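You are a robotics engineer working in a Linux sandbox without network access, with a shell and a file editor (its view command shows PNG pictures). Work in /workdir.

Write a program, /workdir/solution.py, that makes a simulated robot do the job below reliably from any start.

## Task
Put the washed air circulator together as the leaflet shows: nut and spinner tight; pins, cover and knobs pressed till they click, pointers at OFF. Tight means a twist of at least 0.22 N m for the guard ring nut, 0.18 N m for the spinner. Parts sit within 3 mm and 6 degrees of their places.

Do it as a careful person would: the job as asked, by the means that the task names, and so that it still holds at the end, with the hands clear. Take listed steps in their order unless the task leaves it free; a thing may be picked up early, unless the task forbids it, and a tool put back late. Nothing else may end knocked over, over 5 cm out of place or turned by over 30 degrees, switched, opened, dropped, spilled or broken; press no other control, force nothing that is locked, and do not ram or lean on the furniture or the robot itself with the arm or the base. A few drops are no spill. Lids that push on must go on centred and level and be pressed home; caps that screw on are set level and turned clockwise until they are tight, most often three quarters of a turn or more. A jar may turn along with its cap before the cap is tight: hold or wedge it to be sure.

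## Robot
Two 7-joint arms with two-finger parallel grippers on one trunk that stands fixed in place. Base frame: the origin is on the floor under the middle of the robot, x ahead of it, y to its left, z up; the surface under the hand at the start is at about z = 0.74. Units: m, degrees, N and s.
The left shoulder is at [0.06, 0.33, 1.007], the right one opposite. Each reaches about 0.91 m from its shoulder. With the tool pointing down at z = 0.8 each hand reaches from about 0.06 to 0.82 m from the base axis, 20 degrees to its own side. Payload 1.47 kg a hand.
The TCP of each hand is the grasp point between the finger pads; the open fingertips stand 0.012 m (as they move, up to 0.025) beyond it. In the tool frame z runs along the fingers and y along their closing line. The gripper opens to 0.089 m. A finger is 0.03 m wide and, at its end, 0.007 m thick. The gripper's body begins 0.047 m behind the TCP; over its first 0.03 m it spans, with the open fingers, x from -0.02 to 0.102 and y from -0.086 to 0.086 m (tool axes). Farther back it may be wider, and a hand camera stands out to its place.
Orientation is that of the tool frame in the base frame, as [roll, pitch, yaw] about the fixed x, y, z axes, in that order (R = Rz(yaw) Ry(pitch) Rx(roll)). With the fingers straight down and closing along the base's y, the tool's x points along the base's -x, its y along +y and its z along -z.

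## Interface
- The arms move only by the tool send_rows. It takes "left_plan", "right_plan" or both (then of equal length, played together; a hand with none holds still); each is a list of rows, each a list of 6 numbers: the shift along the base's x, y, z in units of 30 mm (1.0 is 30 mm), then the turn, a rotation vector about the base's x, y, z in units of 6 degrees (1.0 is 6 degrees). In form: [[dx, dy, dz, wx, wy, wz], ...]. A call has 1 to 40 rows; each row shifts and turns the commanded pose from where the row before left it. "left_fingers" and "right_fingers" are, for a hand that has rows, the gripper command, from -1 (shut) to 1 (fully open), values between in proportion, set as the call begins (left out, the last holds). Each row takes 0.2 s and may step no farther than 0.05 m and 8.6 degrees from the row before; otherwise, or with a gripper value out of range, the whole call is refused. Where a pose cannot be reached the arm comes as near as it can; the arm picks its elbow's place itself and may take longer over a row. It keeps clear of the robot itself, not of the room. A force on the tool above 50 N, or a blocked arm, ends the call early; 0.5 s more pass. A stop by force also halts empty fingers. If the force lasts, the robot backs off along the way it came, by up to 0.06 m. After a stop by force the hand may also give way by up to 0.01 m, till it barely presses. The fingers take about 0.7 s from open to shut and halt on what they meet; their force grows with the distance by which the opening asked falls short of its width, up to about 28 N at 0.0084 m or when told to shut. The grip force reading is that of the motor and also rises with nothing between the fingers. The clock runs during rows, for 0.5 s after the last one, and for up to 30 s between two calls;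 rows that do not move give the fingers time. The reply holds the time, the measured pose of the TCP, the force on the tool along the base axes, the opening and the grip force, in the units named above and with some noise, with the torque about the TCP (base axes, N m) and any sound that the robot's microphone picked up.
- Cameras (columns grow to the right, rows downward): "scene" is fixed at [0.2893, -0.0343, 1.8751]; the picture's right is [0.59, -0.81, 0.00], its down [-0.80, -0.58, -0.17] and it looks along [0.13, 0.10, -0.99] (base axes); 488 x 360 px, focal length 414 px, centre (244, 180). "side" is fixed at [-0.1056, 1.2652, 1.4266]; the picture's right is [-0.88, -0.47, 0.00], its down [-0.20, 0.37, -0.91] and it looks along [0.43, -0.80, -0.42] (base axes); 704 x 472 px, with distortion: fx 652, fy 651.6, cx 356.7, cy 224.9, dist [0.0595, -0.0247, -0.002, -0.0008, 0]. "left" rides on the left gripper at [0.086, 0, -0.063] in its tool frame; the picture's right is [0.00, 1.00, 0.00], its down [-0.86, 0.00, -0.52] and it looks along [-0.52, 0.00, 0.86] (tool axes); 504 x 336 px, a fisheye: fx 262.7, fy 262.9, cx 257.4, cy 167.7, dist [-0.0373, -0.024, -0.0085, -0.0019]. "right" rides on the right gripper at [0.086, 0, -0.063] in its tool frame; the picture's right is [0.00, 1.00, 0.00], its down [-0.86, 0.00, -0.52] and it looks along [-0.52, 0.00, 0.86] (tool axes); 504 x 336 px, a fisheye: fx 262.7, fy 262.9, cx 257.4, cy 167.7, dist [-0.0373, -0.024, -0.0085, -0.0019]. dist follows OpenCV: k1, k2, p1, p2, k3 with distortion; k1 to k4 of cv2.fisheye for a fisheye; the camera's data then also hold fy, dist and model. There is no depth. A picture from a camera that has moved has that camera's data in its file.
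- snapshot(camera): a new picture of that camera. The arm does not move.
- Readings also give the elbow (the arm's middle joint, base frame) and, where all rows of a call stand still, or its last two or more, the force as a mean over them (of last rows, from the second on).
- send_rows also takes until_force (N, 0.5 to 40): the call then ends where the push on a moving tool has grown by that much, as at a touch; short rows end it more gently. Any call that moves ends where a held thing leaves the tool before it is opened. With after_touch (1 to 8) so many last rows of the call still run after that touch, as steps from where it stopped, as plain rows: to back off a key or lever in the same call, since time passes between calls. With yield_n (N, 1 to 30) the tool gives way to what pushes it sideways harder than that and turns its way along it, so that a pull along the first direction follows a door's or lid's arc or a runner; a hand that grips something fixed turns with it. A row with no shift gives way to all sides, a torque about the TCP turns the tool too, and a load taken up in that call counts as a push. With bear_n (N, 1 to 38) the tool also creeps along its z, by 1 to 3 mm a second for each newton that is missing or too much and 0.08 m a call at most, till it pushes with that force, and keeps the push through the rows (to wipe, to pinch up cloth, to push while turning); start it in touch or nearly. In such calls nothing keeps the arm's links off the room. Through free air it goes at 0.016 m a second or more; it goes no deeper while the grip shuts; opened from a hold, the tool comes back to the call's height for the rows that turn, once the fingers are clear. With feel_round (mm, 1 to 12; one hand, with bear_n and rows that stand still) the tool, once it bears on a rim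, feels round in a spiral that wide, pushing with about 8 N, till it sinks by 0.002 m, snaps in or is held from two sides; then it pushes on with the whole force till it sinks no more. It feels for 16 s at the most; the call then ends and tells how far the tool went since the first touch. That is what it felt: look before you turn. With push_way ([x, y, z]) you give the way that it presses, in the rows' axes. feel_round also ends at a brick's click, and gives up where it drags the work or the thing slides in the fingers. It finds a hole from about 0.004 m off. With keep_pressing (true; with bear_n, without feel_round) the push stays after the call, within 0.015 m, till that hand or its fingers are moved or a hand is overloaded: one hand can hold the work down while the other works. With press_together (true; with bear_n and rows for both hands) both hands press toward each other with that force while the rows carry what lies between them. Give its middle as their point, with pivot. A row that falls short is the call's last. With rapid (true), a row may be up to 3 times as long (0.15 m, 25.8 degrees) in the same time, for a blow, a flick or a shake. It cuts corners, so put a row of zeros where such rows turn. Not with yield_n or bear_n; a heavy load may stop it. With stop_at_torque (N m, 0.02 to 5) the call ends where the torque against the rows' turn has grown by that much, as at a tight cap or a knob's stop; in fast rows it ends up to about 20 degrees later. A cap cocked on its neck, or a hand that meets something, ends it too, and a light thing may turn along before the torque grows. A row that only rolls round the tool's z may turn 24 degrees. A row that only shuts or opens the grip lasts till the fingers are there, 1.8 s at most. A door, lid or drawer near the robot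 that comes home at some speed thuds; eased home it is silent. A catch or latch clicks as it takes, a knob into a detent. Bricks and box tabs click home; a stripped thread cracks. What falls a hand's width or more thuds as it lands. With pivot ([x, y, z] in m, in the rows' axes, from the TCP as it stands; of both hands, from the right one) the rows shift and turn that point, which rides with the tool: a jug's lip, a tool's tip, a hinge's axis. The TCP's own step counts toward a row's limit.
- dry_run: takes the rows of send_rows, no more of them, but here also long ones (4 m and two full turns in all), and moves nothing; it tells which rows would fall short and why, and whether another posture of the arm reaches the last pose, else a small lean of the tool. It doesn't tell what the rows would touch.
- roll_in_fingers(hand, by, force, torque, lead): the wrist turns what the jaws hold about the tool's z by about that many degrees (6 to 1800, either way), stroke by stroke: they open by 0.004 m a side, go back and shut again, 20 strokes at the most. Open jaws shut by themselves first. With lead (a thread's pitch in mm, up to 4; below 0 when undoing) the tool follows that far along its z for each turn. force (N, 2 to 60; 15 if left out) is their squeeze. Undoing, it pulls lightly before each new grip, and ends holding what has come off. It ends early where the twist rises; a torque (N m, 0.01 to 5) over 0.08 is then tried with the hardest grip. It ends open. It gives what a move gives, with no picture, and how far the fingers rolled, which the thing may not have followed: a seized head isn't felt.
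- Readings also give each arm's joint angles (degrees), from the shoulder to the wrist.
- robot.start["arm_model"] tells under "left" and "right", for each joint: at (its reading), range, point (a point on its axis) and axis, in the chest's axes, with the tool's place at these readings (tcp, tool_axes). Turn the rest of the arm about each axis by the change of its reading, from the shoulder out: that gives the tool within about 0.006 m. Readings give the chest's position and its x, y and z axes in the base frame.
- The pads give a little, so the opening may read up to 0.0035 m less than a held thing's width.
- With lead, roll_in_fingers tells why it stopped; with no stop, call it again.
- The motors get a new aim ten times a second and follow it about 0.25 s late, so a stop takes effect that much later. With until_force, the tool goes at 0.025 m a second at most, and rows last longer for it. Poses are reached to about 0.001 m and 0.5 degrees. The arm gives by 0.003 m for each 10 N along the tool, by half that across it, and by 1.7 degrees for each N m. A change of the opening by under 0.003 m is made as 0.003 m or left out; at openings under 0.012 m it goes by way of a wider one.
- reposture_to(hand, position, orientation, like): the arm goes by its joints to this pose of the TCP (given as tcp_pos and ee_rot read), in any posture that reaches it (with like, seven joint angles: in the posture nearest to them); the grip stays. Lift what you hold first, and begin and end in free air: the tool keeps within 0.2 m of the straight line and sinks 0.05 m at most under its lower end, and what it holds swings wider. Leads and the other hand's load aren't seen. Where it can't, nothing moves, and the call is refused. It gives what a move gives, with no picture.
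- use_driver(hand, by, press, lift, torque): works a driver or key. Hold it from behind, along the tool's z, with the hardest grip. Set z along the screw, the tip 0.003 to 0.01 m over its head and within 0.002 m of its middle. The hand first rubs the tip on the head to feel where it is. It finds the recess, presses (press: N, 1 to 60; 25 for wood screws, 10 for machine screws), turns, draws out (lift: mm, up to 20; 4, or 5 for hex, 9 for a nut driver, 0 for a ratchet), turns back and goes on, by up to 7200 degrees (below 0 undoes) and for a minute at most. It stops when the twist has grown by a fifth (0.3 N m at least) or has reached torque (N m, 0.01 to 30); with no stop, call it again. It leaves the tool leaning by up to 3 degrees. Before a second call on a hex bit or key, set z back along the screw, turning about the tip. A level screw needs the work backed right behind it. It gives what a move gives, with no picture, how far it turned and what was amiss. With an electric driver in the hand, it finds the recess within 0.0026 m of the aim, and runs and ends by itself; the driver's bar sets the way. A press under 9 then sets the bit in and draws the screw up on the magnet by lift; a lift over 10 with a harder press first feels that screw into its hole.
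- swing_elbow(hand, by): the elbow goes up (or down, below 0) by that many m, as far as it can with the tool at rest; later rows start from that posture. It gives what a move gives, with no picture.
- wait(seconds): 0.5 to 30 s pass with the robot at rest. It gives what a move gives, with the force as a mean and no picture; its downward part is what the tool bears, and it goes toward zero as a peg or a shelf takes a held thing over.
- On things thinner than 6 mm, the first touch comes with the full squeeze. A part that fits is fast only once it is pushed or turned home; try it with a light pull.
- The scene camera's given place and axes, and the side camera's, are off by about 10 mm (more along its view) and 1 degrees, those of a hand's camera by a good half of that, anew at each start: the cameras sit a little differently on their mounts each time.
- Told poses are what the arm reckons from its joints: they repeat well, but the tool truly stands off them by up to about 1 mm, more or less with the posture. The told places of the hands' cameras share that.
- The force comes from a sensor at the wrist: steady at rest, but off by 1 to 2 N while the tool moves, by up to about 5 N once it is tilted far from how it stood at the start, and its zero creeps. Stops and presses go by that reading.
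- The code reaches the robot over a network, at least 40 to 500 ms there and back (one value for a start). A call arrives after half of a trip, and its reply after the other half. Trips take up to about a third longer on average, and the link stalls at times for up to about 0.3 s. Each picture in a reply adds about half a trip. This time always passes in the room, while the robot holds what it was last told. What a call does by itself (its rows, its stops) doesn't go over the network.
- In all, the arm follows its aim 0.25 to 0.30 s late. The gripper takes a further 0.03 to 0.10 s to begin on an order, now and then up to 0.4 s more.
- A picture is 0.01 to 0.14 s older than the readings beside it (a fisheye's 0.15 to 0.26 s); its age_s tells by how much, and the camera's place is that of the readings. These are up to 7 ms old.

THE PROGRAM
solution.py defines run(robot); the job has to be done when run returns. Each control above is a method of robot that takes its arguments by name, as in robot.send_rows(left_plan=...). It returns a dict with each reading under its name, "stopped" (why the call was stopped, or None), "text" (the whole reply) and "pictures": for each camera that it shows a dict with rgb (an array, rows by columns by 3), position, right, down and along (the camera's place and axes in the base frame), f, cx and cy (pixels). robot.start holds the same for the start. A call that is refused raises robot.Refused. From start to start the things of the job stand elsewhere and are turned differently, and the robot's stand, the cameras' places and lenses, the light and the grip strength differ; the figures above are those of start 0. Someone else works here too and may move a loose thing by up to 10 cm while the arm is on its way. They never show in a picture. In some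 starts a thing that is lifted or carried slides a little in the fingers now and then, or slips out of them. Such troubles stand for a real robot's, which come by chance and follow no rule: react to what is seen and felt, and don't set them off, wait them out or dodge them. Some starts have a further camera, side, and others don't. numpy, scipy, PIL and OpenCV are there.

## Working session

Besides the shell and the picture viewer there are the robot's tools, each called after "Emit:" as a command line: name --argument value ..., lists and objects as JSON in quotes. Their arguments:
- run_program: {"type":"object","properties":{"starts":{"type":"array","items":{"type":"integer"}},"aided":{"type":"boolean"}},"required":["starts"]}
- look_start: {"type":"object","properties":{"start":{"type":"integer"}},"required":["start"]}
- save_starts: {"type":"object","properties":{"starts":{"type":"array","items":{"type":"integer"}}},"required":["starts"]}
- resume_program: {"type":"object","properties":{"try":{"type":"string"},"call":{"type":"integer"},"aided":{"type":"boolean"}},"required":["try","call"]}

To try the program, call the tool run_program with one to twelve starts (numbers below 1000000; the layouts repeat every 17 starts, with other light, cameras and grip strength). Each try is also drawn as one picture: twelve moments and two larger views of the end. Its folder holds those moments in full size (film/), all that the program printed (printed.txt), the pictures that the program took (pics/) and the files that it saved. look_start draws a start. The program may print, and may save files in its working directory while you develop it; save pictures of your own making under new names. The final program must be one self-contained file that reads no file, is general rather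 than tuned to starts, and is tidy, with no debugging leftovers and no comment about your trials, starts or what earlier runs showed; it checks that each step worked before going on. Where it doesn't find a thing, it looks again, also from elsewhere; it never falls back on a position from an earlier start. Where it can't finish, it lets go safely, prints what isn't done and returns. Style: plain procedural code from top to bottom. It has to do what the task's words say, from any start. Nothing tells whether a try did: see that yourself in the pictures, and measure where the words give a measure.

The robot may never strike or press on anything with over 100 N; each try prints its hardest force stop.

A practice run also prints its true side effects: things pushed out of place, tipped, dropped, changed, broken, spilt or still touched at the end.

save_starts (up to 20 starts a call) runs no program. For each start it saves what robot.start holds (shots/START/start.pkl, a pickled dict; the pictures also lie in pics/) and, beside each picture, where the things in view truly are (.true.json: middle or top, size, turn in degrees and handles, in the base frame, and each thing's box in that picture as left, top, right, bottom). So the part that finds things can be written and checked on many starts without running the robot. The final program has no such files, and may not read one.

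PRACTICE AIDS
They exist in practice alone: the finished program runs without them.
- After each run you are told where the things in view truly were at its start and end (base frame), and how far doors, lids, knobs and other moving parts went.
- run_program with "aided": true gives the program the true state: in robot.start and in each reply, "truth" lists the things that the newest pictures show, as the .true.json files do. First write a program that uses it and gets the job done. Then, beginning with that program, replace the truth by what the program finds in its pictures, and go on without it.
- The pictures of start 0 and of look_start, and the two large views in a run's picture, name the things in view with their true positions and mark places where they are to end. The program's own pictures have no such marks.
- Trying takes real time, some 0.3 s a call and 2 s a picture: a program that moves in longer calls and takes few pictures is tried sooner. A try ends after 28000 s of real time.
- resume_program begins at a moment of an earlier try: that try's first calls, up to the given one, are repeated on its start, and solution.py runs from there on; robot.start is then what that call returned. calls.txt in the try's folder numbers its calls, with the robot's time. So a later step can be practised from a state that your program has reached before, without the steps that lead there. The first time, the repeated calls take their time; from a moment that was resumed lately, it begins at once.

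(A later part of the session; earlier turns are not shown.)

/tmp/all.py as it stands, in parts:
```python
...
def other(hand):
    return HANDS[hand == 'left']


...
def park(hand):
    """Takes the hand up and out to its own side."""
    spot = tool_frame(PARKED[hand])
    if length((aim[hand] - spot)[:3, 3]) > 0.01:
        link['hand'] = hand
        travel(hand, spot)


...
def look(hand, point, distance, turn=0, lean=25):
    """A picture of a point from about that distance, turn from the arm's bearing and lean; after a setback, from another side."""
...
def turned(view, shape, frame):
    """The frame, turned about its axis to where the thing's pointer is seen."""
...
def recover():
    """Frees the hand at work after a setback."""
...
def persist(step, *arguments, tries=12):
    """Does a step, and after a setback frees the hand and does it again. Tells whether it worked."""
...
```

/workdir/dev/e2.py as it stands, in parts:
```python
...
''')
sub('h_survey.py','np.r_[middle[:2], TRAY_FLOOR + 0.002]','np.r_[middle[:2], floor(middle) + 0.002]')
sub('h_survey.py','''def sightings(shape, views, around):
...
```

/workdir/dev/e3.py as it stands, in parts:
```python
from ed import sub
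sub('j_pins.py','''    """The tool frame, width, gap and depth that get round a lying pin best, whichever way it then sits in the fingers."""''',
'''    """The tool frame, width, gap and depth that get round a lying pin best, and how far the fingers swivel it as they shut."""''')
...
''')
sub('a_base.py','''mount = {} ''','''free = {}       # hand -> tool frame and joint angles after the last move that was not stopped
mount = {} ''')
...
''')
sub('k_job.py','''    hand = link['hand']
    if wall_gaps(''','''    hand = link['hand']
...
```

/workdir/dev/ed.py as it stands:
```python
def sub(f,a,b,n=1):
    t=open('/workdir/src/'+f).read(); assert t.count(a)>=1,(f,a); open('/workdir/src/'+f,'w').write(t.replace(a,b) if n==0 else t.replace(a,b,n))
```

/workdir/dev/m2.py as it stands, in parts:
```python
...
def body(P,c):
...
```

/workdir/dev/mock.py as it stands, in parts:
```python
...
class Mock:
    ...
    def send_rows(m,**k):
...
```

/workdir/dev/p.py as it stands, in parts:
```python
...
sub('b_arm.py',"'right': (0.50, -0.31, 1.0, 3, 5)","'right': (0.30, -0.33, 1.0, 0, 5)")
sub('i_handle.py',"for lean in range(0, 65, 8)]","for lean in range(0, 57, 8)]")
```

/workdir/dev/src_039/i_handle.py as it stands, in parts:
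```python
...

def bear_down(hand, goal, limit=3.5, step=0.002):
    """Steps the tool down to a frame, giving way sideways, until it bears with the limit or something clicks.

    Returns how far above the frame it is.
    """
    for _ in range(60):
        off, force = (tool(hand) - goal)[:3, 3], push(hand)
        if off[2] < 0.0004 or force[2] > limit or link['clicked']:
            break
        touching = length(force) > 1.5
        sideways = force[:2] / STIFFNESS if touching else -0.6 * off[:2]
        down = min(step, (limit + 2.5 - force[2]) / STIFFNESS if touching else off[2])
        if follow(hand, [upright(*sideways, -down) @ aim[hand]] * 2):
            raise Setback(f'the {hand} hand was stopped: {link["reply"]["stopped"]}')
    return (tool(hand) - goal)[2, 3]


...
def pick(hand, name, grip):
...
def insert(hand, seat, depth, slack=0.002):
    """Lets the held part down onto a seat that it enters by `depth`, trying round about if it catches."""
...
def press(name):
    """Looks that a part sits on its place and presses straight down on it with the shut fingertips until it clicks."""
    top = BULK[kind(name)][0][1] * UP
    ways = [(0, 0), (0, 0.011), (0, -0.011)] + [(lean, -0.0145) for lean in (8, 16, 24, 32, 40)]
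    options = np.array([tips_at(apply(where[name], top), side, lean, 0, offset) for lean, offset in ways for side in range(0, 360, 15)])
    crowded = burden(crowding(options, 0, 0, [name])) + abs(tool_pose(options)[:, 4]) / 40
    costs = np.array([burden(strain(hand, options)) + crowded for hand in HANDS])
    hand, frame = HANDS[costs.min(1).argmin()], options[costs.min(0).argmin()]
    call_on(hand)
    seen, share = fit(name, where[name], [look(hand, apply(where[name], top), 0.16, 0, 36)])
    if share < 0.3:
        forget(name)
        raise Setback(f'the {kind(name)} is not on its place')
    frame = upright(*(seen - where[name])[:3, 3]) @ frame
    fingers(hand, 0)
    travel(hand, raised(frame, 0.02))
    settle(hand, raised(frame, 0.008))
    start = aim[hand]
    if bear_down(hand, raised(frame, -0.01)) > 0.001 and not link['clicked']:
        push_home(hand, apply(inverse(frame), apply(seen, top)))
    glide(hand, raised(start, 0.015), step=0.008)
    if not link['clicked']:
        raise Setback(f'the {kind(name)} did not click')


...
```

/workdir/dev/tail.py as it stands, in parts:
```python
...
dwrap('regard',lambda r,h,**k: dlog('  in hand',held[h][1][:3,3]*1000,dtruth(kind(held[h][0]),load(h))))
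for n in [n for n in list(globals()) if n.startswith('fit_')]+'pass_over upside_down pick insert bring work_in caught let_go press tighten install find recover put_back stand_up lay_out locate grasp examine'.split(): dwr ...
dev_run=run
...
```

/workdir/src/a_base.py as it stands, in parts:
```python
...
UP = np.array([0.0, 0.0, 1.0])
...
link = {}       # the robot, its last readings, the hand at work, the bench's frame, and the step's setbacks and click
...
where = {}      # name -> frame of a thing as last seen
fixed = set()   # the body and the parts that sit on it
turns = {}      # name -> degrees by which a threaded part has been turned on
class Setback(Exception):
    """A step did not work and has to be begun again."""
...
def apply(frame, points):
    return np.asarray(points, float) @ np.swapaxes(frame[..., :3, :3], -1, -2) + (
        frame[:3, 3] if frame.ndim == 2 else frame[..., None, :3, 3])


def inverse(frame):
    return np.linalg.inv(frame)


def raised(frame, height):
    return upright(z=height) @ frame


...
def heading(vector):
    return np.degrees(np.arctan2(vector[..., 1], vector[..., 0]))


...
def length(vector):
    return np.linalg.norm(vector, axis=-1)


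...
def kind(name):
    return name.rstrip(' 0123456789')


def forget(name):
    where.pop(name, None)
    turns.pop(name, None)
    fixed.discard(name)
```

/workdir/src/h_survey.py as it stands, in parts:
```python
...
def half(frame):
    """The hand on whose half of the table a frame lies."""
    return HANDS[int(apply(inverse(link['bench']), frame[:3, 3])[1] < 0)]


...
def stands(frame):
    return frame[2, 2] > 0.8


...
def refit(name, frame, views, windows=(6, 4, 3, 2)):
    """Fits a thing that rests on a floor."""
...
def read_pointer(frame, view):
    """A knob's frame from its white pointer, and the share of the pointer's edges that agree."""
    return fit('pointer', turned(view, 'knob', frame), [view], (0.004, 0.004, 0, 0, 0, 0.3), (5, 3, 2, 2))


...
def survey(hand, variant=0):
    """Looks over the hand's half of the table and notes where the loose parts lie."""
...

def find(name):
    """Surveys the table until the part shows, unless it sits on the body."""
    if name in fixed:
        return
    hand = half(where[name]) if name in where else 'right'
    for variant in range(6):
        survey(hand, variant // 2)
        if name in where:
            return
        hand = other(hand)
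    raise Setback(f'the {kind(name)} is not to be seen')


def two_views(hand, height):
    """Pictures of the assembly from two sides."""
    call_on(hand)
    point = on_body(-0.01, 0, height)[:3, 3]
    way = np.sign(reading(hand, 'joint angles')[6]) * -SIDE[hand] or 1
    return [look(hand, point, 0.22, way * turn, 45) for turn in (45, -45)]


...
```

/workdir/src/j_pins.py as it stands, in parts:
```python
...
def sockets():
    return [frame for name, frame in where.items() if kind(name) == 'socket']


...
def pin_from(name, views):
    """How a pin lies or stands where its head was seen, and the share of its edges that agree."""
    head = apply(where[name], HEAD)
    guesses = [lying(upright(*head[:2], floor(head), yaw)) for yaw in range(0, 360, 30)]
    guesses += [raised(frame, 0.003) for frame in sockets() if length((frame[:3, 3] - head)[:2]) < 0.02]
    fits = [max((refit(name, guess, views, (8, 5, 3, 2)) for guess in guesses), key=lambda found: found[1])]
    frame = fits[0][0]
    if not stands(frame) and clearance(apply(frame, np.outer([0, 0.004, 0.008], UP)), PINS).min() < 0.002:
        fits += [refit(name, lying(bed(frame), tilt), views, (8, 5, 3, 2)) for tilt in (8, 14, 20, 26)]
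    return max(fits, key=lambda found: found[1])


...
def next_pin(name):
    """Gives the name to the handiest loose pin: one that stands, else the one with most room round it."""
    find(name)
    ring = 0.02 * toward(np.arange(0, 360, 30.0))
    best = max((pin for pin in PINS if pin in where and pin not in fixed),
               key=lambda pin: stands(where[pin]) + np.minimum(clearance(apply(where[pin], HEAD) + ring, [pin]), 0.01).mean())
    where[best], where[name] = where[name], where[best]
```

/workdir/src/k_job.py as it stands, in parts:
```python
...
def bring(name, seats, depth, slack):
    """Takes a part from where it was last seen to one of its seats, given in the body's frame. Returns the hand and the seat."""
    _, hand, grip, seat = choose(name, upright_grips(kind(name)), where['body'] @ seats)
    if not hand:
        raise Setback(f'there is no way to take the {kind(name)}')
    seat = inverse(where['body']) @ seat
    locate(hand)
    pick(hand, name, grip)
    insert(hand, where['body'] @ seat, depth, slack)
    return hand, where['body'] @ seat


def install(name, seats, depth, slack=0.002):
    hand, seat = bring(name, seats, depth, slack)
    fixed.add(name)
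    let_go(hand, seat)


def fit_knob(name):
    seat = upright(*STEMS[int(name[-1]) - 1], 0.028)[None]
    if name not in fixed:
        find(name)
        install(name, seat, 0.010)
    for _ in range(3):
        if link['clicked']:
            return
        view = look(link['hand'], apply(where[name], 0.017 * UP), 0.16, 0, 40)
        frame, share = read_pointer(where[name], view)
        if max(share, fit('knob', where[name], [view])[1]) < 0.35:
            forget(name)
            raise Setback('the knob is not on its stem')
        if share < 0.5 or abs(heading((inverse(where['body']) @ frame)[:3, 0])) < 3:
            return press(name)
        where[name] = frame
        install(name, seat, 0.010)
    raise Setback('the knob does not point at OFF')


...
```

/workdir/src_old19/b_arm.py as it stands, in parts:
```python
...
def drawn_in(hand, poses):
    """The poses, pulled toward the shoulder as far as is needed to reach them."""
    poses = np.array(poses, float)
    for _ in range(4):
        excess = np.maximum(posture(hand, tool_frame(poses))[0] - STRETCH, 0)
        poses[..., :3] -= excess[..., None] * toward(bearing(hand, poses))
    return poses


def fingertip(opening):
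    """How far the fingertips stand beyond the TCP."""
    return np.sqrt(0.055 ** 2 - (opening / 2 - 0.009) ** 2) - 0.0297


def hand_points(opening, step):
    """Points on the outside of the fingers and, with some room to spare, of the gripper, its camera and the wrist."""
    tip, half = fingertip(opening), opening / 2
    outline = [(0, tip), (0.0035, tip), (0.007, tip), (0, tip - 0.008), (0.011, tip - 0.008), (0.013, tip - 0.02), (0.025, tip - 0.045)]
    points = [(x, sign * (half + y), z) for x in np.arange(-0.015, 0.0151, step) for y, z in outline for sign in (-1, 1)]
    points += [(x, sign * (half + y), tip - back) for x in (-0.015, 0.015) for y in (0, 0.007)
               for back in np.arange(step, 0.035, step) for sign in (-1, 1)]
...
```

```bash
cd /workdir; cat > solution.py <<'E'
import numpy as np
def run(robot):
    def kn(r): return [(t['yaw'],t['tilt']) for t in r.get('truth',[]) if t['name']=='control knob' and t['centre'][2]>0.77]
    def go(dx,dy,dz,n=2):
        r=robot.send_rows(left_plan=[[dx/30,dy/30,dz/30,0,0,0]]+[[0]*6]*(n-1))
        print('  cmd',dx,dy,dz,np.round(np.array(r['left_tcp_pos'])*1000,1),r['left_wrist_force'],r['left_ee_rot'],kn(r))
        return r
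    print(robot.start['left_tcp_pos'],kn(robot.start))
    for lat in ((0,0),(0,0),(0.5,0.5),(-0.5,-0.5),(1,0),(-1,0),(0,1),(0,-1)):
        print(lat)
        go(*lat,-2); go(0,0,-2); go(0,0,5); go(0,0,-1)
E
```

```text
(no output)
```

Emit:
resume_program --try "041_start182" --call 132 --aided true

```text
start 182: the program ran to its end; ended at 213 s after 32 calls; force stops 0; side effects: none; picture: runs/046_start182/film.png
truly, at the start (base frame, m): fan body middle [0.645, 0.09, 0.82], turned -90.0 degrees; rear guard middle [0.677, 0.437, 0.764], turned -90.0 degrees; fan impeller middle [0.569, 0.291, 0.757], turned -90.0 degrees; front guard middle [0.683, -0.253, 0.771], turned -90.0 degrees; guard ring nut middle [0.745, -0.08, 0.751], turned -90.0 degrees; spinner middle [0.67, -0.08, 0.753], turned -90.0 degrees; centre cover middle [0.598, -0.08, 0.753], turned -90.0 degrees; locking pin middle [0.52, -0.215, 0.76], turned -90.0 degrees; locking pin middle [0.5, -0.255, 0.751], turned 77.0 degrees; locking pin middle [0.516, -0.374, 0.747], turned 165.0 degrees; control knob middle [0.527, -0.08, 0.752], turned -90.0 degrees; control knob middle [0.527, -0.145, 0.752], turned -90.0 degrees; guard tray middle [0.64, -0.195, 0.75], turned -90.0 degrees
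truly, at the end (base frame, m): fan body middle [0.645, 0.09, 0.82], turned -90.0 degrees; rear guard middle [0.677, 0.437, 0.764], turned -90.0 degrees; fan impeller middle [0.569, 0.291, 0.757], turned -90.0 degrees; front guard middle [0.683, -0.253, 0.771], turned -90.0 degrees; guard ring nut middle [0.745, -0.08, 0.751], turned -90.0 degrees; spinner middle [0.67, -0.08, 0.753], turned -90.0 degrees; centre cover middle [0.598, -0.08, 0.753], turned -90.0 degrees; locking pin middle [0.52, -0.215, 0.76], turned -90.0 degrees; locking pin middle [0.502, -0.256, 0.751], turned -9.0 degrees; locking pin middle [0.516, -0.374, 0.747], turned 165.0 degrees; control knob middle [0.565, 0.135, 0.776], turned -90.0 degrees; control knob middle [0.527, -0.145, 0.752], turned -90.0 degrees; blade tray middle [0.64, 0.375, 0.746], turned -90.0 degrees; guard tray middle [0.64, -0.195, 0.75], turned -90.0 degrees; fan leaflet middle [0.919, -0.048, 0.873], turned -91.0 degrees
 134.8 809.5] [0.2, 0.2, 0.0] [180.0, -0.1, -75.3] [(-89.0, 0)]
(0, 0)
  cmd 0 0 -2 [564.6 134.7 809.5] [0.3, 0.0, 2.0] [-179.9, -0.1, -75.3] [(-89.0, 0)]
  cmd 0 0 -2 [565.1 134.9 809.3] [-1.4, 0.8, 5.7] [-179.9, -0.1, -75.3] [(-89.0, 0)]
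  cmd 0 0 5 [563.9 135.4 809.9] [-0.1, 0.2, -0.2] [180.0, -0.1, -75.3] [(-90.0, 0)]
  cmd 0 0 -1 [564.1 135.3 810.1] [0.0, 0.2, -0.4] [180.0, -0.1, -75.3] [(-90.0, 0)]
(0.5, 0.5)
  cmd 0.5 0.5 -2 [565.  136.1 809.4] [0.1, -0.1, 2.3] [-179.9, -0.1, -75.3] [(-90.0, 0)]
  cmd 0 0 -2 [565.1 136.  809.3] [-2.4, 0.8, 5.9] [180.0, -0.1, -75.3] [(-90.0, 0)]
  cmd 0 0 5 [565.1 136.2 810.8] [0.2, 0.1, 0.0] [-179.9, -0.1, -75.3] [(-90.0, 0)]
  cmd 0 0 -1 [564.8 136.3 809.6] [-0.1, 0.2, 0.0] [180.0, -0.1, -75.3] [(-90.0, 0)]
(-0.5, -0.5)
  cmd -0.5 -0.5 -2 [565.1 135.4 809.4] [0.1, 0.7, 2.4] [-179.9, -0.1, -75.3] [(-90.0, 0)]
  cmd 0 0 -2 [565.2 135.5 809.3] [-0.7, 0.4, 4.6] [-179.8, -0.2, -75.3] [(-90.0, 0)]
  cmd 0 0 5 [564.4 135.9 810.5] [0.0, 0.3, -0.2] [180.0, -0.1, -75.3] [(-90.0, 0)]
  cmd 0 0 -1 [564.7 135.7 809.4] [-0.1, 0.2, -0.1] [180.0, -0.1, -75.3] [(-90.0, 0)]
(1, 0)
  cmd 1 0 -2 [565.9 135.2 809.4] [-0.6, 0.7, 2.9] [-179.9, -0.1, -75.3] [(-90.0, 0)]
  cmd 0 0 -2 [565.9 135.2 809.4] [-0.7, 0.6, 4.7] [-179.8, -0.1, -75.3] [(-90.0, 0)]
  cmd 0 0 5 [565.7 135.4 810.8] [0.0, 0.4, -0.1] [-180.0, -0.1, -75.3] [(-90.0, 0)]
  cmd 0 0 -1 [565.5 135.4 809.6] [0.1, 0.5, -0.5] [-180.0, -0.1, -75.3] [(-90.0, 0)]
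(-1, 0)
  cmd -1 0 -2 [565.4 135.6 809.4] [0.6, -0.1, 2.6] [-179.8, -0.2, -75.3] [(-90.0, 0)]
  cmd 0 0 -2 [565.4 135.6 809.3] [-0.2, 0.1, 4.9] [-179.8, -0.2, -75.3] [(-90.0, 0)]
  cmd 0 0 5 [564.7 135.9 810.5] [-0.2, 0.3, -0.3] [180.0, -0.1, -75.3] [(-90.0, 0)]
  cmd 0 0 -1 [564.7 135.9 809.5] [-0.2, 0.1, -0.2] [180.0, -0.1, -75.3] [(-90.0, 0)]
(0, 1)
  cmd 0 1 -2 [565.4 136.1 809.2] [-0.5, -0.3, 2.8] [-179.9, -0.2, -75.3] [(-90.0, 0)]
  cmd 0 0 -2 [565.4 136.  809.1] [-0.6, 0.3, 4.3] [-179.8, -0.2, -75.3] [(-90.0, 0)]
  cmd 0 0 5 [564.6 136.2 810.2] [-0.1, 0.5, -0.4] [180.0, -0.1, -75.3] [(-90.0, 0)]
  cmd 0 0 -1 [564.7 136.2 810.2] [0.1, 0.6, -0.4] [180.0, -0.1, -75.3] [(-90.0, 0)]
(0, -1)
  cmd 0 -1 -2 [564.9 135.9 809.4] [0.0, 1.3, 2.3] [-179.9, -0.1, -75.3] [(-90.0, 0)]
  cmd 0 0 -2 [565.2 135.9 809.3] [-1.9, 1.6, 5.9] [-179.9, 0.0, -75.3] [(-90.0, 0)]
  cmd 0 0 5 [564.7 135.8 810.4] [0.1, 0.4, -0.3] [180.0, -0.1, -75.3] [(-90.0, 0)]
  cmd 0 0 -1 [564.4 135.8 809.3] [-0.2, 0.5, -0.4] [180.0, -0.1, -75.3] [(-90.0, 0)]
```

```bash
cd /workdir; cat > solution.py <<'E'
import numpy as np
def run(robot):
    def kn(r): return [(t['yaw'],t['tilt']) for t in r.get('truth',[]) if t['name']=='control knob' and t['centre'][2]>0.77]
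    def go(dx,dy,dz,n=2):
        r=robot.send_rows(left_plan=[[dx/30,dy/30,dz/30,0,0,0]]+[[0]*6]*(n-1))
        print('  cmd',dx,dy,dz,np.round(np.array(r['left_tcp_pos'])*1000,1),r['left_wrist_force'],kn(r))
        return r
    print(robot.start['left_tcp_pos'],kn(robot.start))
    go(0,0,-1); go(0,0,-2); go(0,0,-3)
E
grep -E "^ *13[2-5] " runs/041_start182/calls.txt; ls runs/041_start182 | head -20
```

```text
132 180.8 s send_rows
133 181.9 s send_rows
134 182.9 s send_rows
135 183.9 s send_rows
calls.txt
film
film.png
log.txt
pics
printed.txt
snaps.pks
solution.py
```

Emit:
resume_program --try "041_start182" --call 133 --aided true

```text
start 182: the program ran to its end; ended at 185 s after 3 calls; force stops 0; side effects: ac speed is still touched; picture: runs/047_start182/film.png
truly, at the start (base frame, m): fan body middle [0.645, 0.09, 0.82], turned -90.0 degrees; rear guard middle [0.677, 0.437, 0.764], turned -90.0 degrees; fan impeller middle [0.569, 0.291, 0.757], turned -90.0 degrees; front guard middle [0.683, -0.253, 0.771], turned -90.0 degrees; guard ring nut middle [0.745, -0.08, 0.751], turned -90.0 degrees; spinner middle [0.67, -0.08, 0.753], turned -90.0 degrees; centre cover middle [0.598, -0.08, 0.753], turned -90.0 degrees; locking pin middle [0.52, -0.215, 0.76], turned -90.0 degrees; locking pin middle [0.5, -0.255, 0.751], turned 77.0 degrees; locking pin middle [0.516, -0.374, 0.747], turned 165.0 degrees; control knob middle [0.527, -0.08, 0.752], turned -90.0 degrees; control knob middle [0.527, -0.145, 0.752], turned -90.0 degrees; guard tray middle [0.64, -0.195, 0.75], turned -90.0 degrees
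truly, at the end (base frame, m): fan body middle [0.645, 0.09, 0.82], turned -90.0 degrees; rear guard middle [0.677, 0.437, 0.764], turned -90.0 degrees; fan impeller middle [0.569, 0.291, 0.757], turned -90.0 degrees; front guard middle [0.683, -0.253, 0.771], turned -90.0 degrees; guard ring nut middle [0.745, -0.08, 0.751], turned -90.0 degrees; spinner middle [0.67, -0.08, 0.753], turned -90.0 degrees; centre cover middle [0.598, -0.08, 0.753], turned -90.0 degrees; locking pin middle [0.52, -0.215, 0.76], turned -90.0 degrees; locking pin middle [0.502, -0.256, 0.751], turned -9.0 degrees; locking pin middle [0.516, -0.374, 0.747], turned 165.0 degrees; control knob middle [0.565, 0.135, 0.776], turned -80.0 degrees; control knob middle [0.527, -0.145, 0.752], turned -90.0 degrees; blade tray middle [0.64, 0.375, 0.746], turned -90.0 degrees; guard tray middle [0.64, -0.195, 0.75], turned -90.0 degrees; fan leaflet middle [0.919, -0.048, 0.873], turned -91.0 degrees
[0.5656, 0.136, 0.8091] [(-82.0, 1)]
  cmd 0 0 -1 [565.4 134.9 809. ] [-0.5, 1.0, 6.9] [(-82.0, 1)]
  cmd 0 0 -2 [565.3 135.  809.2] [-0.5, 0.5, 7.7] [(-80.0, 0)]
  cmd 0 0 -3 [565.3 134.9 809.1] [-3.2, 1.7, 13.4] [(-80.0, 0)]
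```

```bash
cd /workdir; cp -r src dev/src_041; cd dev; python - <<'E'
from ed import sub
sub('i_handle.py','''def bear_down(hand, goal, limit=3.5, step=0.002):
    """Steps the tool down to a frame, giving way sideways, until it bears with the limit or something clicks.

    Returns how far above the frame it is.
    """''','''def bear_down(hand, goal, limit=3.5, step=0.002, steer=0.6):
    """Steps the tool down to a frame, giving way sideways, until it bears with the limit or something clicks.

    While it is free, each step takes out the share `steer` of its sideways error. Returns how far above the frame it is.
    """''')
sub('i_handle.py','else -0.6 * off[:2]','else -steer * off[:2]')
sub('i_handle.py','''    if bear_down(hand, raised(frame, -0.01)) > 0.001 and''','''    if bear_down(hand, raised(frame, -0.01), steer=0) > 0.001 and''')
sub('a_base.py','''fixed = set() ''','''bound = {}      # name -> seat that a part was last carried to
fixed = set() ''')
sub('k_job.py','''    pick(hand, name, grip)
    insert(hand, where['body'] @ seat, depth, slack)
    return hand, where['body'] @ seat
''','''    pick(hand, name, grip)
    bound[name] = where['body'] @ seat
    insert(hand, bound[name], depth, slack)
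    return hand, bound[name]
''')
sub('h_survey.py','''def find(name):
    """Surveys the table until the part shows, unless it sits on the body."""''','''def survey_seat(hand, name):
    """Looks whether a part that has left the fingers has come down on its seat, and notes it if so."""
    seat, (radius, top, *_) = bound[name], BULK[kind(name)][0]
    views = [look(hand, apply(seat, top * UP), 0.15 + radius, turn, 36) for turn in (35, -35)]
    guesses = [turned(views[0], kind(name), raised(seat, height)) for height in (0, 0.004, 0.008)]
    frame, share = max((refit(name, guess, views, (10, 6, 4, 3, 2)) for guess in guesses), key=lambda found: found[1])
    if share > 0.35:
        where[name] = frame


def find(name):
    """Surveys the table, and the seat of a lost part, until the part shows, unless it sits on the body."""''')
sub('h_survey.py','''        survey(hand, variant // 2)
        if name in where:''','''        survey(hand, variant // 2)
        if variant % 2 and name not in where and name in bound:
            survey_seat(hand, name)
        if name in where:''')
sub('j_pins.py','''    guesses += [raised(frame, 0.003) for frame in sockets() if length((frame[:3, 3] - head)[:2]) < 0.02]
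''','''    guesses += [raised(frame, 0.003) for frame in sockets() if length((frame[:3, 3] - head)[:2]) < 0.02]
    guesses += [where[name]] * stands(where[name]).item()
''')
sub('k_job.py','''    for _ in range(3):
        if link['clicked']:
            return
        view = look(link['hand'], apply(where[name], 0.017 * UP), 0.16, 0, 40)
        frame, share = read_pointer(where[name], view)
        if max(share, fit('knob', where[name], [view])[1]) < 0.35:
            forget(name)
            raise Setback('the knob is not on its stem')
        if share < 0.5 or abs(heading((inverse(where['body']) @ frame)[:3, 0])) < 3:
            return press(name)
        where[name] = frame
        install(name, seat, 0.010)
    raise Setback('the knob does not point at OFF')
''','''    for _ in range(4):
        view = look(link['hand'], apply(where[name], 0.017 * UP), 0.16, 0, 40)
        frame, share = read_pointer(where[name], view)
        askew = abs(heading((inverse(where['body']) @ frame)[:3, 0])) * (share >= 0.5)
        if link['clicked']:
            if askew < 6:
                return
        elif max(share, fit('knob', where[name], [view])[1]) < 0.35:
            forget(name)
            raise Setback('the knob is not on its stem')
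        elif askew < 3:
            press(name)
        else:
            where[name] = frame
            install(name, seat, 0.010)
    raise Setback('the knob does not point at OFF')
''')
E
grep -v " \. " ../runs/041_start181/log.txt | grep -A12 "#121[0-9] " | cut -c1-200 | head -30
```

```text
1833.3 #1212      > regard left
1833.3 #1213       fit cover moved [ 0.8 -0.3 -0. ] share 0.55 err [-0.  -0.4 -0. ] true [0.602, -0.099, 0.753] yaw -4.0/-90 tilt 0/0
1833.3 #1213        in hand [-5.  -0.1 34.5] err [-0.  -0.4 -0. ] true [0.602, -0.099, 0.753] yaw -4.0/-90 tilt 0/0
1835.5 #1214     > insert left 0.006 0.004
1840.9 #1217      ! insert Setback('the left arm was stopped on its way: stopped in row 2 (left hand): the held thing left the tool; the commanded pose is now the measured one')
1840.9 #1217     ! bring Setback('the left arm was stopped on its way: stopped in row 2 (left hand): the held thing left the tool; the commanded pose is now the measured one')
1840.9 #1217    ! install Setback('the left arm was stopped on its way: stopped in row 2 (left hand): the held thing left the tool; the commanded pose is now the measured one')
1840.9 #1217   ! fit_cover Setback('the left arm was stopped on its way: stopped in row 2 (left hand): the held thing left the tool; the commanded pose is now the measured one')
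1840.9 #1217  > recover
1843.6 #1219  > fit_cover cover
1843.6 #1219   > find cover
1843.6 #1219    > survey left 0
1852.6 #1226     fit tray moved [ 0.4 -0.1  0. ] share 0.87 err [0.4 0.3 4. ] true [0.64, 0.375, 0.746] yaw -90.0/-90 tilt 0/0
1852.6 #1226      seen
1852.6 #1226    > survey right 0
1865.1 #1234     fit tray moved [0.4 0.4 0. ] share 0.78 err [-0.2 -0.5  0. ] true [0.641, -0.193, 0.75] yaw -90.0/-90 tilt 0/0
1865.1 #1234      seen
1865.1 #1234    > survey left 1
1878.3 #1242     fit tray moved [0.5 0.3 0. ] share 0.81 err [0.5 0.6 4. ] true [0.64, 0.375, 0.746] yaw -90.0/-90 tilt 0/0
1878.3 #1242      seen
1878.3 #1242    > survey right 1
1889.9 #1250     fit tray moved [0.4 0.1 0. ] share 0.88 err [ 0.3 -0.6  0. ] true [0.641, -0.193, 0.75] yaw -90.0/-90 tilt 0/0
1889.9 #1250      seen
1889.9 #1250    > survey left 2
```

```bash
cd /workdir/dev; python - <<'E'
from ed import sub
sub('j_pins.py','''    guesses += [where[name]] * stands(where[name]).item()
''','''    if stands(where[name]):
        guesses.append(where[name])
''')
E
sed -i 's/pass_over upside_down/survey_seat pass_over upside_down/' tail.py
cat > /tmp/b.py <<'E'
def go():
    link.update(hand='left',setbacks=1,clicked=False); bound['cover']=raised(where['front guard'],0.048)
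    recover()
    print(persist(fit_cover,'cover'))
    for h in HANDS: park(h)
E
python res.py 41:181 1213 /tmp/b.py
```

```text
(no output)
```

Emit:
resume_program --try "041_start181" --call 1217 --aided true

```text
start 181: the program ran to its end; ended at 2190 s after 231 calls; force stops 0; side effects: none; picture: runs/048_start181/film.png
truly, at the start (base frame, m): fan body middle [0.645, 0.09, 0.82], turned -90.0 degrees; rear guard middle [0.677, 0.437, 0.764], turned -90.0 degrees; fan impeller middle [0.569, 0.291, 0.757], turned -90.0 degrees; front guard middle [0.683, -0.253, 0.771], turned -90.0 degrees; guard ring nut middle [0.745, -0.08, 0.751], turned -90.0 degrees; spinner middle [0.67, -0.08, 0.753], turned -90.0 degrees; centre cover middle [0.6, -0.102, 0.753], turned -3.0 degrees; locking pin middle [0.551, -0.195, 0.751], turned -159.0 degrees; locking pin middle [0.555, -0.29, 0.751], turned 100.0 degrees; locking pin middle [0.508, -0.326, 0.751], turned -152.0 degrees; control knob middle [0.527, -0.08, 0.752], turned -90.0 degrees; control knob middle [0.533, -0.154, 0.752], turned -36.0 degrees; guard tray middle [0.64, -0.195, 0.75], turned -90.0 degrees
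truly, at the end (base frame, m): fan body middle [0.645, 0.09, 0.82], turned -90.0 degrees; rear guard middle [0.674, 0.09, 0.86], turned -90.0 degrees; fan impeller middle [0.674, 0.09, 0.877], turned -106.0 degrees; front guard middle [0.66, 0.09, 0.903], turned -90.0 degrees; guard ring nut middle [0.67, 0.09, 0.85], turned -93.0 degrees; spinner middle [0.67, 0.09, 0.899], turned -81.0 degrees; centre cover middle [0.669, 0.09, 0.932], turned 18.0 degrees; locking pin middle [0.719, 0.005, 0.886], turned -4.0 degrees; locking pin middle [0.572, 0.089, 0.885], turned 110.0 degrees; locking pin middle [0.719, 0.175, 0.885], turned 70.0 degrees; control knob middle [0.565, 0.135, 0.775], turned -91.0 degrees; control knob middle [0.565, 0.045, 0.775], turned -91.0 degrees; blade tray middle [0.64, 0.375, 0.746], turned -90.0 degrees
truly, parts that move: socket bar switch turns from -6 (shut) to 6 (open) degrees: -6 at the start, -6 to -6 on the way, -6 at the end
Setback: the front guard is not where it was
Setback: the front guard is not where it was
Setback: the fingers did not close on the cover
Setback: the front guard is not where it was
True
```

```bash
cd /workdir; d=$(ls -d runs/*_start181 | tail -1); grep -v " \. " $d/log.txt | cut -c1-170 | head -70; tail -22 $d/log.txt | cut -c1-170
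```

```text
1840.9 #0  > recover
1843.6 #2  > fit_cover cover
1843.6 #2   > find cover
1843.6 #2    > survey left 0
1848.5 #6     fit tray moved [-0. -0.  0.] share 0.98 err [1.1 0.1 4. ] true [0.64, 0.375, 0.746] yaw -90.0/-90 tilt 0/0
1848.5 #6      seen
1848.5 #6    > survey right 0
1860.1 #14     fit tray moved [0.2 0.1 0. ] share 0.84 err [-0.1 -0.2  0. ] true [0.641, -0.193, 0.75] yaw -90.0/-90 tilt 0/0
1860.1 #14      seen
1860.1 #14    > survey_seat right cover
1870.8 #20     fit cover moved [ 0.1 -1.3  0. ] share 0.69 err [-0.3 -0.8 -1. ] true [0.67, 0.09, 0.934] yaw 25.0/-97 tilt 0/0
1870.8 #20     fit cover moved [ 0.  -1.4  0. ] share 0.77 err [-0.3 -0.9  3. ] true [0.67, 0.09, 0.934] yaw 25.0/-97 tilt 0/0
1870.8 #20     fit cover moved [-0.2 -0.9  0. ] share 0.45 err [-0.5 -0.4  7. ] true [0.67, 0.09, 0.934] yaw 25.0/-97 tilt 0/0
1870.8 #20   > install cover 0.006 0.004
1870.8 #20    > bring cover 0.006 0.004
1870.8 #20     choose cover cost 0.46 left (0.6702 0.0888 0.9623 s-22 l8) (0.6702 0.0903 0.9583 s-22 l8)
1870.8 #20     > locate left
1887.6 #29      fit front guard moved [-0.2  0.1  3.8] share 0.18 err [0.4 1.7 3.8] true [0.66, 0.09, 0.903] yaw -90.0/-97 tilt 0/0
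1887.6 #29      fit front guard moved [ 0.4 -0.6  1.4] share 0.22 err [1.1 1.  1.4] true [0.66, 0.09, 0.903] yaw -90.0/-97 tilt 0/0
1887.6 #29      fit front guard moved [-1.3 -0.5  2.1] share 0.26 err [-0.7 -0.1  2.1] true [0.66, 0.09, 0.903] yaw -90.0/-89 tilt 0/0
1887.6 #29      fit front guard moved [  0.2   1.3 -21.4] share 0.22 err [  1.3   4.8 -21.4] true [0.66, 0.09, 0.903] yaw -90.0/-109 tilt 0/0
1887.6 #29      fit front guard moved [-1.4 -0.5  1.6] share 0.28 err [-0.7 -0.1  1.6] true [0.66, 0.09, 0.903] yaw -90.0/-89 tilt 0/0
1887.6 #29      fit front guard moved [ -0.6  -0.2 -10.2] share 0.19 err [  0.8   3.8 -10.2] true [0.66, 0.09, 0.903] yaw -90.0/-113 tilt 0/0
1887.6 #29      fit front guard moved [ -0.5  -0.9 -14. ] share 0.20 err [  1.8   4.8 -14. ] true [0.66, 0.09, 0.903] yaw -90.0/-125 tilt 0/0
1887.6 #29      fit front guard moved [ 5.7  0.1 -8.2] share 0.22 err [ 60.1 -95.8  -8.2] true [0.66, 0.09, 0.903] yaw -90.0/-95 tilt 0/0
1887.6 #29      fit front guard moved [2.7 1.4 7. ] share 0.19 err [ 57.4 -92.9   7. ] true [0.66, 0.09, 0.903] yaw -90.0/-105 tilt 0/0
1887.6 #29      fit front guard moved [ 3.6 -2.8 -5.1] share 0.19 err [ 58.  -99.5  -5.1] true [0.66, 0.09, 0.903] yaw -90.0/-89 tilt 0/0
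1887.6 #29      fit front guard moved [4.5 2.3 4.3] share 0.16 err [ 59.3 -91.7   4.3] true [0.66, 0.09, 0.903] yaw -90.0/-107 tilt 0/0
1887.6 #29      fit front guard moved [  5.4  -1.3 -14.4] share 0.22 err [ 59.8 -98.8 -14.4] true [0.66, 0.09, 0.903] yaw -90.0/-85 tilt 0/0
1887.6 #29      fit front guard moved [ 6.2  0.1 -8.5] share 0.19 err [ 61.3 -93.   -8.5] true [0.66, 0.09, 0.903] yaw -90.0/-113 tilt 0/0
1887.6 #29      fit front guard moved [-0.7  5.5 16.7] share 0.18 err [ 54.7 -87.   16.7] true [0.66, 0.09, 0.903] yaw -90.0/-118 tilt 0/0
1887.6 #29      fit front guard moved [-0.2  0.1  3.8] share 0.18 err [0.4 1.7 3.8] true [0.66, 0.09, 0.903] yaw -90.0/-97 tilt 0/0
1887.6 #29      fit front guard moved [ 0.4 -0.6  1.4] share 0.22 err [1.1 1.  1.4] true [0.66, 0.09, 0.903] yaw -90.0/-97 tilt 0/0
1887.6 #29      fit front guard moved [-1.3 -0.5  2.1] share 0.26 err [-0.7 -0.1  2.1] true [0.66, 0.09, 0.903] yaw -90.0/-89 tilt 0/0
1887.6 #29      fit front guard moved [  0.2   1.3 -21.4] share 0.22 err [  1.3   4.8 -21.4] true [0.66, 0.09, 0.903] yaw -90.0/-109 tilt 0/0
1887.6 #29      fit front guard moved [-1.4 -0.5  1.6] share 0.28 err [-0.7 -0.1  1.6] true [0.66, 0.09, 0.903] yaw -90.0/-89 tilt 0/0
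1887.6 #29      fit front guard moved [ -0.6  -0.2 -10.2] share 0.19 err [  0.8   3.8 -10.2] true [0.66, 0.09, 0.903] yaw -90.0/-113 tilt 0/0
1887.6 #29      fit front guard moved [ -0.5  -0.9 -14. ] share 0.20 err [  1.8   4.8 -14. ] true [0.66, 0.09, 0.903] yaw -90.0/-125 tilt 0/0
1887.6 #29      ! locate Setback('the front guard is not where it was')
1887.6 #29     ! bring Setback('the front guard is not where it was')
1887.6 #29    ! install Setback('the front guard is not where it was')
1887.6 #29   ! fit_cover Setback('the front guard is not where it was')
1887.6 #29  > recover
1887.6 #29  > fit_cover cover
1887.6 #29   > find cover
1887.6 #29    > survey right 0
1902.5 #37     fit tray moved [0.7 0.2 0. ] share 0.78 err [ 0.  -0.4  0. ] true [0.641, -0.193, 0.75] yaw -90.0/-90 tilt 0/0
1902.5 #37      seen
1902.5 #37    > survey left 0
1916.5 #45     fit tray moved [0.6 0.3 0. ] share 0.83 err [0.7 0.  4. ] true [0.64, 0.375, 0.746] yaw -90.0/-90 tilt 0/0
1916.5 #45      seen
1916.5 #45    > survey_seat left cover
1926.0 #51     fit cover moved [ 0.1 -0.4  0. ] share 0.79 err [-0.2  0.1 -1. ] true [0.67, 0.09, 0.934] yaw 25.0/-97 tilt 0/0
1926.0 #51     fit cover moved [-0.2 -0.3  0. ] share 0.82 err [-0.6  0.2  3. ] true [0.67, 0.09, 0.934] yaw 25.0/-97 tilt 0/0
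1926.0 #51     fit cover moved [ 0.1 -0.3  0. ] share 0.40 err [-0.3  0.2  7. ] true [0.67, 0.09, 0.934] yaw 25.0/-97 tilt 0/0
1926.0 #51   > install cover 0.006 0.004
1926.0 #51    > bring cover 0.006 0.004
1926.0 #51     choose cover cost 0.34 left (0.6700 0.0901 0.9623 s-7 l8) (0.6702 0.0903 0.9583 s-22 l8)
1926.0 #51     > locate left
1939.0 #59      fit front guard moved [-0.5 -0.3 -1.3] share 0.19 err [ 0.2  1.3 -1.3] true [0.66, 0.09, 0.903] yaw -90.0/-97 tilt 0/0
1939.0 #59      fit front guard moved [ 3.   2.2 -6.9] share 0.20 err [ 3.7  3.8 -6.9] true [0.66, 0.09, 0.903] yaw -90.0/-97 tilt 0/0
1939.0 #59      fit front guard moved [-0.5  0.2  3.2] share 0.22 err [0.1 0.6 3.2] true [0.66, 0.09, 0.903] yaw -90.0/-90 tilt 0/0
1939.0 #59      fit front guard moved [ -0.3  -0.6 -11.1] share 0.19 err [  0.9   3.  -11.1] true [0.66, 0.09, 0.903] yaw -90.0/-111 tilt 0/0
1939.0 #59      fit front guard moved [-0.5  0.2  3.2] share 0.22 err [0.1 0.6 3.2] true [0.66, 0.09, 0.903] yaw -90.0/-90 tilt 0/0
1939.0 #59      fit front guard moved [  0.3  -1.9 -13.7] share 0.21 err [  1.9   2.5 -13.7] true [0.66, 0.09, 0.903] yaw -90.0/-116 tilt 0/0
1939.0 #59      fit front guard moved [  0.1  -0.4 -16.4] share 0.19 err [  2.2   5.  -16.4] true [0.66, 0.09, 0.903] yaw -90.0/-123 tilt 0/0
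1939.0 #59      fit front guard moved [1.1 1.2 4.6] share 0.21 err [ 87.1 -83.3   4.6] true [0.66, 0.09, 0.903] yaw -90.0/-96 tilt 0/0
1939.0 #59      fit front guard moved [3.4 1.7 0.3] share 0.21 err [ 89.4 -82.3   0.3] true [0.66, 0.09, 0.903] yaw -90.0/-99 tilt 0/0
1939.0 #59      fit front guard moved [0.2 3.5 9.2] share 0.19 err [ 86.2 -81.4   9.2] true [0.66, 0.09, 0.903] yaw -90.0/-93 tilt 0/0
1939.0 #59      fit front guard moved [ 4.8  3.  -0.6] share 0.23 err [ 91.  -80.5  -0.6] true [0.66, 0.09, 0.903] yaw -90.0/-102 tilt 0/0
2162.9 #210    fit cover moved [-1.3  1.1  0. ] share 0.75 err [ 0.1  0.8 -1. ] true [0.67, 0.09, 0.934] yaw 18.0/-105 tilt 0/0
2164.6 #211    . send l 1 {'left_fingers': -1.0} (0.6249 0.0907 1.0001 s-1 l36) F [1.06, 0.58, 0.21] Tz -0.07 o 0.0 q3 -5 q7 47 q5 -30 q6 27 ey 0.289  
2166.6 #212    . repo l 0  (0.6588 0.0929 0.9967 s-15 l-0) F [0.7, 0.1, 1.0] Tz -0.01 o 0.0 q3 0 q7 6 q5 0 q6 83 ey 0.249  
2167.7 #213    . send l 2  (0.6597 0.0943 0.9856 s-15 l0) F [0.7, 0.0, 0.6] Tz -0.01 o 0.0 q3 0 q7 6 q5 -0 q6 81 ey 0.250  
2169.2 #214    . send l 4 {'until_force': 6} (0.6599 0.0942 0.9755 s-15 l0) F [0.91, -0.03, 0.67] Tz -0.02 o 0.0 q3 0 q7 6 q5 -0 q6 79 ey 0.250  
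2170.3 #215    . send l 2  (0.6599 0.0940 0.9736 s-15 l0) F [0.8, -0.1, 0.7] Tz -0.02 o 0.0 q3 0 q7 6 q5 -0 q6 79 ey 0.251  
2171.4 #216    . send l 2  (0.6603 0.0943 0.9713 s-15 l0) F [0.9, -0.1, 0.7] Tz -0.02 o 0.0 q3 0 q7 6 q5 -0 q6 78 ey 0.250  
2172.4 #217    . send l 2  (0.6600 0.0940 0.9690 s-15 l0) F [1.1, 0.0, 1.0] Tz -0.01 o 0.0 q3 0 q7 6 q5 -0 q6 78 ey 0.250  
2173.5 #218    . send l 2  (0.6600 0.0941 0.9681 s-15 l0) F [1.0, 0.1, 0.9] Tz -0.01 o 0.0 q3 0 q7 6 q5 -0 q6 78 ey 0.250  
2174.6 #219    . send l 2  (0.6600 0.0941 0.9673 s-15 l0) F [1.1, -0.1, 3.2] Tz -0.01 o 0.0 q3 0 q7 6 q5 -0 q6 77 ey 0.251  
2175.6 #220    . send l 2  (0.6600 0.0940 0.9673 s-15 l0) F [0.0, 0.2, 5.4] Tz -0.01 o 0.0 q3 0 q7 6 q5 -0 q6 77 ey 0.251  
2176.7 #221    . send l 2  (0.6598 0.0939 0.9672 s-15 l1) F [1.1, 0.2, 8.9] Tz -0.01 o 0.0 q3 0 q7 7 q5 -0 q6 77 ey 0.251  
2177.8 #222    . send l 2  (0.6600 0.0938 0.9671 s-15 l1) F [-2.3, 1.2, 12.8] Tz -0.03 o 0.0 q3 0 q7 6 q5 -0 q6 77 ey 0.251  
2178.9 #223    . send l 2  (0.6597 0.0939 0.9670 s-15 l1) F [0.4, 0.1, 14.7] Tz -0.01 o 0.0 q3 0 q7 6 q5 -0 q6 76 ey 0.252  
2179.9 #224    . send l 2  (0.6596 0.0940 0.9668 s-15 l1) F [-1.3, 0.6, 18.5] Tz -0.02 o 0.0 q3 0 q7 6 q5 -0 q6 75 ey 0.252  
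2181.0 #225    . send l 2  (0.6594 0.0940 0.9666 s-15 l2) F [0.3, -0.5, 19.9] Tz -0.02 o 0.0 q3 0 q7 6 q5 -0 q6 74 ey 0.253  
2182.1 #226    . send l 2  (0.6593 0.0941 0.9664 s-15 l2) F [-1.7, 0.3, 24.0] Tz -0.01 o 0.0 q3 0 q7 6 q5 -0 q6 74 ey 0.253  
2183.1 #227    . send l 2  (0.6593 0.0940 0.9661 s-15 l2) F [1.0, -0.2, 25.9] Tz -0.03 o 0.0 q3 0 q7 6 q5 -0 q6 74 ey 0.253  {'heard': 'snap'}
2185.0 #228    . send l 6  (0.6597 0.0934 0.9900 s-15 l0) F [0.8, 0.1, 0.8] Tz -0.02 o 0.0 q3 0 q7 7 q5 -0 q6 82 ey 0.250  
2186.2 #229  . send l 2  (0.6594 0.0932 1.0001 s-15 l0) F [0.8, -0.1, 0.6] Tz -0.01 o 0.0 q3 0 q7 7 q5 -0 q6 83 ey 0.250  
2188.7 #230  . repo l 0  (0.3800 0.5004 1.0000 s25 l5) F [0.8, 0.1, 0.9] Tz -0.02 o 0.0 q3 -0 q7 -3 q5 0 q6 63 ey 0.292  
2189.8 #231  . send l 2  (0.3801 0.4990 1.0000 s25 l5) F [0.9, 0.1, 0.8] Tz -0.02 o 0.0 q3 -0 q7 -3 q5 0 q6 63 ey 0.292  
```

```bash
cd /workdir/dev; python - <<'E'
from ed import sub
sub('j_pins.py','''    if stands(where[name]):
        guesses.append(where[name])
''','')
sub('j_pins.py','''round it."""
    find(name)
''','''round it."""
''')
t=open('/workdir/src/h_survey.py').read()
a=t.index('def survey_seat'); b=t.index('def two_views')
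t=t[:a]+'''def survey_seat(name):
    """Looks whether a part that may have left the fingers has come down on its seat."""
    seat, (radius, top, *_) = bound[name], BULK[kind(name)][0]
    views = [look(link['hand'], apply(seat, top * UP), 0.15 + radius, turn, 36) for turn in (35, -35)]
    frame, share = refit(name, seat, views, (10, 6, 4, 3, 2))
    if share > 0.45:
        where[name] = frame
        fixed.add(name)


def find(name):
    """Surveys the table until the part shows, unless it sits on the body."""
    if name in bound and name not in fixed:
        survey_seat(name)
    if name in fixed:
        return
    hand = half(where[name]) if name in where else 'right'
    for variant in range(6):
        survey(hand, variant // 2)
        if name in where:
            return
        hand = other(hand)
    raise Setback(f'the {kind(name)} is not to be seen')


'''+t[b:]
open('/workdir/src/h_survey.py','w').write(t)
sub('k_job.py','''    if name not in fixed:
        find(name)
''','''    find(name)
    if name not in fixed:
''',0)
sub('k_job.py','''    if name not in fixed:
        next_pin(name)
''','''    find(name)
    if name not in fixed:
        next_pin(name)
''')
E
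diff -r src_041 ../src; python res.py 41:181 1213 /tmp/b.py
```

```text
diff -r src_041/a_base.py ../src/a_base.py
30a31
> bound = {}      # name -> seat that a part was last carried to
diff -r src_041/h_survey.py ../src/h_survey.py
141a142,151
> def survey_seat(name):
>     """Looks whether a part that may have left the fingers has come down on its seat."""
>     seat, (radius, top, *_) = bound[name], BULK[kind(name)][0]
>     views = [look(link['hand'], apply(seat, top * UP), 0.15 + radius, turn, 36) for turn in (35, -35)]
>     frame, share = refit(name, seat, views, (10, 6, 4, 3, 2))
>     if share > 0.45:
>         where[name] = frame
>         fixed.add(name)
> 
> 
143a154,155
>     if name in bound and name not in fixed:
>         survey_seat(name)
diff -r src_041/i_handle.py ../src/i_handle.py
85c85
< def bear_down(hand, goal, limit=3.5, step=0.002):
---
> def bear_down(hand, goal, limit=3.5, step=0.002, steer=0.6):
88c88
<     Returns how far above the frame it is.
---
>     While it is free, each step takes out the share `steer` of its sideways error. Returns how far above the frame it is.
95c95
<         sideways = force[:2] / STIFFNESS if touching else -0.6 * off[:2]
---
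>         sideways = force[:2] / STIFFNESS if touching else -steer * off[:2]
257c257
<     if bear_down(hand, raised(frame, -0.01)) > 0.001 and not link['clicked']:
---
>     if bear_down(hand, raised(frame, -0.01), steer=0) > 0.001 and not link['clicked']:
diff -r src_041/j_pins.py ../src/j_pins.py
155d154
<     find(name)
diff -r src_041/k_job.py ../src/k_job.py
11,12c11,13
<     insert(hand, where['body'] @ seat, depth, slack)
<     return hand, where['body'] @ seat
---
>     bound[name] = where['body'] @ seat
>     insert(hand, bound[name], depth, slack)
>     return hand, bound[name]
22a24
>     find(name)
24d25
<         find(name)
26,28c27
<     for _ in range(3):
<         if link['clicked']:
<             return
---
>     for _ in range(4):
31c30,34
<         if max(share, fit('knob', where[name], [view])[1]) < 0.35:
---
>         askew = abs(heading((inverse(where['body']) @ frame)[:3, 0])) * (share >= 0.5)
>         if link['clicked']:
>             if askew < 6:
>                 return
>         elif max(share, fit('knob', where[name], [view])[1]) < 0.35:
34,37c37,41
<         if share < 0.5 or abs(heading((inverse(where['body']) @ frame)[:3, 0])) < 3:
<             return press(name)
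<         where[name] = frame
<         install(name, seat, 0.010)
---
>         elif askew < 3:
>             press(name)
>         else:
>             where[name] = frame
>             install(name, seat, 0.010)
41a46
>     find(name)
43d47
<         find(name)
60a65
>     find(name)
62d66
<         find(name)
79a84
>     find(name)
81d85
<         find(name)
106a111
>     find(name)
121a127
>     find(name)
123d128
<         find(name)
```

Emit:
resume_program --try "041_start181" --call 1217 --aided true

```text
start 181: the program ran to its end; ended at 1988 s after 108 calls; force stops 0; side effects: none; picture: runs/049_start181/film.png
truly, at the start (base frame, m): fan body middle [0.645, 0.09, 0.82], turned -90.0 degrees; rear guard middle [0.677, 0.437, 0.764], turned -90.0 degrees; fan impeller middle [0.569, 0.291, 0.757], turned -90.0 degrees; front guard middle [0.683, -0.253, 0.771], turned -90.0 degrees; guard ring nut middle [0.745, -0.08, 0.751], turned -90.0 degrees; spinner middle [0.67, -0.08, 0.753], turned -90.0 degrees; centre cover middle [0.6, -0.102, 0.753], turned -3.0 degrees; locking pin middle [0.551, -0.195, 0.751], turned -159.0 degrees; locking pin middle [0.555, -0.29, 0.751], turned 100.0 degrees; locking pin middle [0.508, -0.326, 0.751], turned -152.0 degrees; control knob middle [0.527, -0.08, 0.752], turned -90.0 degrees; control knob middle [0.533, -0.154, 0.752], turned -36.0 degrees; guard tray middle [0.64, -0.195, 0.75], turned -90.0 degrees
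truly, at the end (base frame, m): fan body middle [0.645, 0.09, 0.82], turned -90.0 degrees; rear guard middle [0.674, 0.09, 0.86], turned -90.0 degrees; fan impeller middle [0.674, 0.09, 0.877], turned -106.0 degrees; front guard middle [0.66, 0.09, 0.903], turned -90.0 degrees; spinner middle [0.67, 0.09, 0.899], turned -81.0 degrees; centre cover middle [0.669, 0.09, 0.932], turned 26.0 degrees; locking pin middle [0.719, 0.005, 0.886], turned -4.0 degrees; locking pin middle [0.572, 0.09, 0.885], turned 110.0 degrees; locking pin middle [0.719, 0.175, 0.885], turned 70.0 degrees; control knob middle [0.565, 0.135, 0.775], turned -91.0 degrees; control knob middle [0.565, 0.045, 0.775], turned -91.0 degrees; blade tray middle [0.64, 0.375, 0.746], turned -90.0 degrees
True
```

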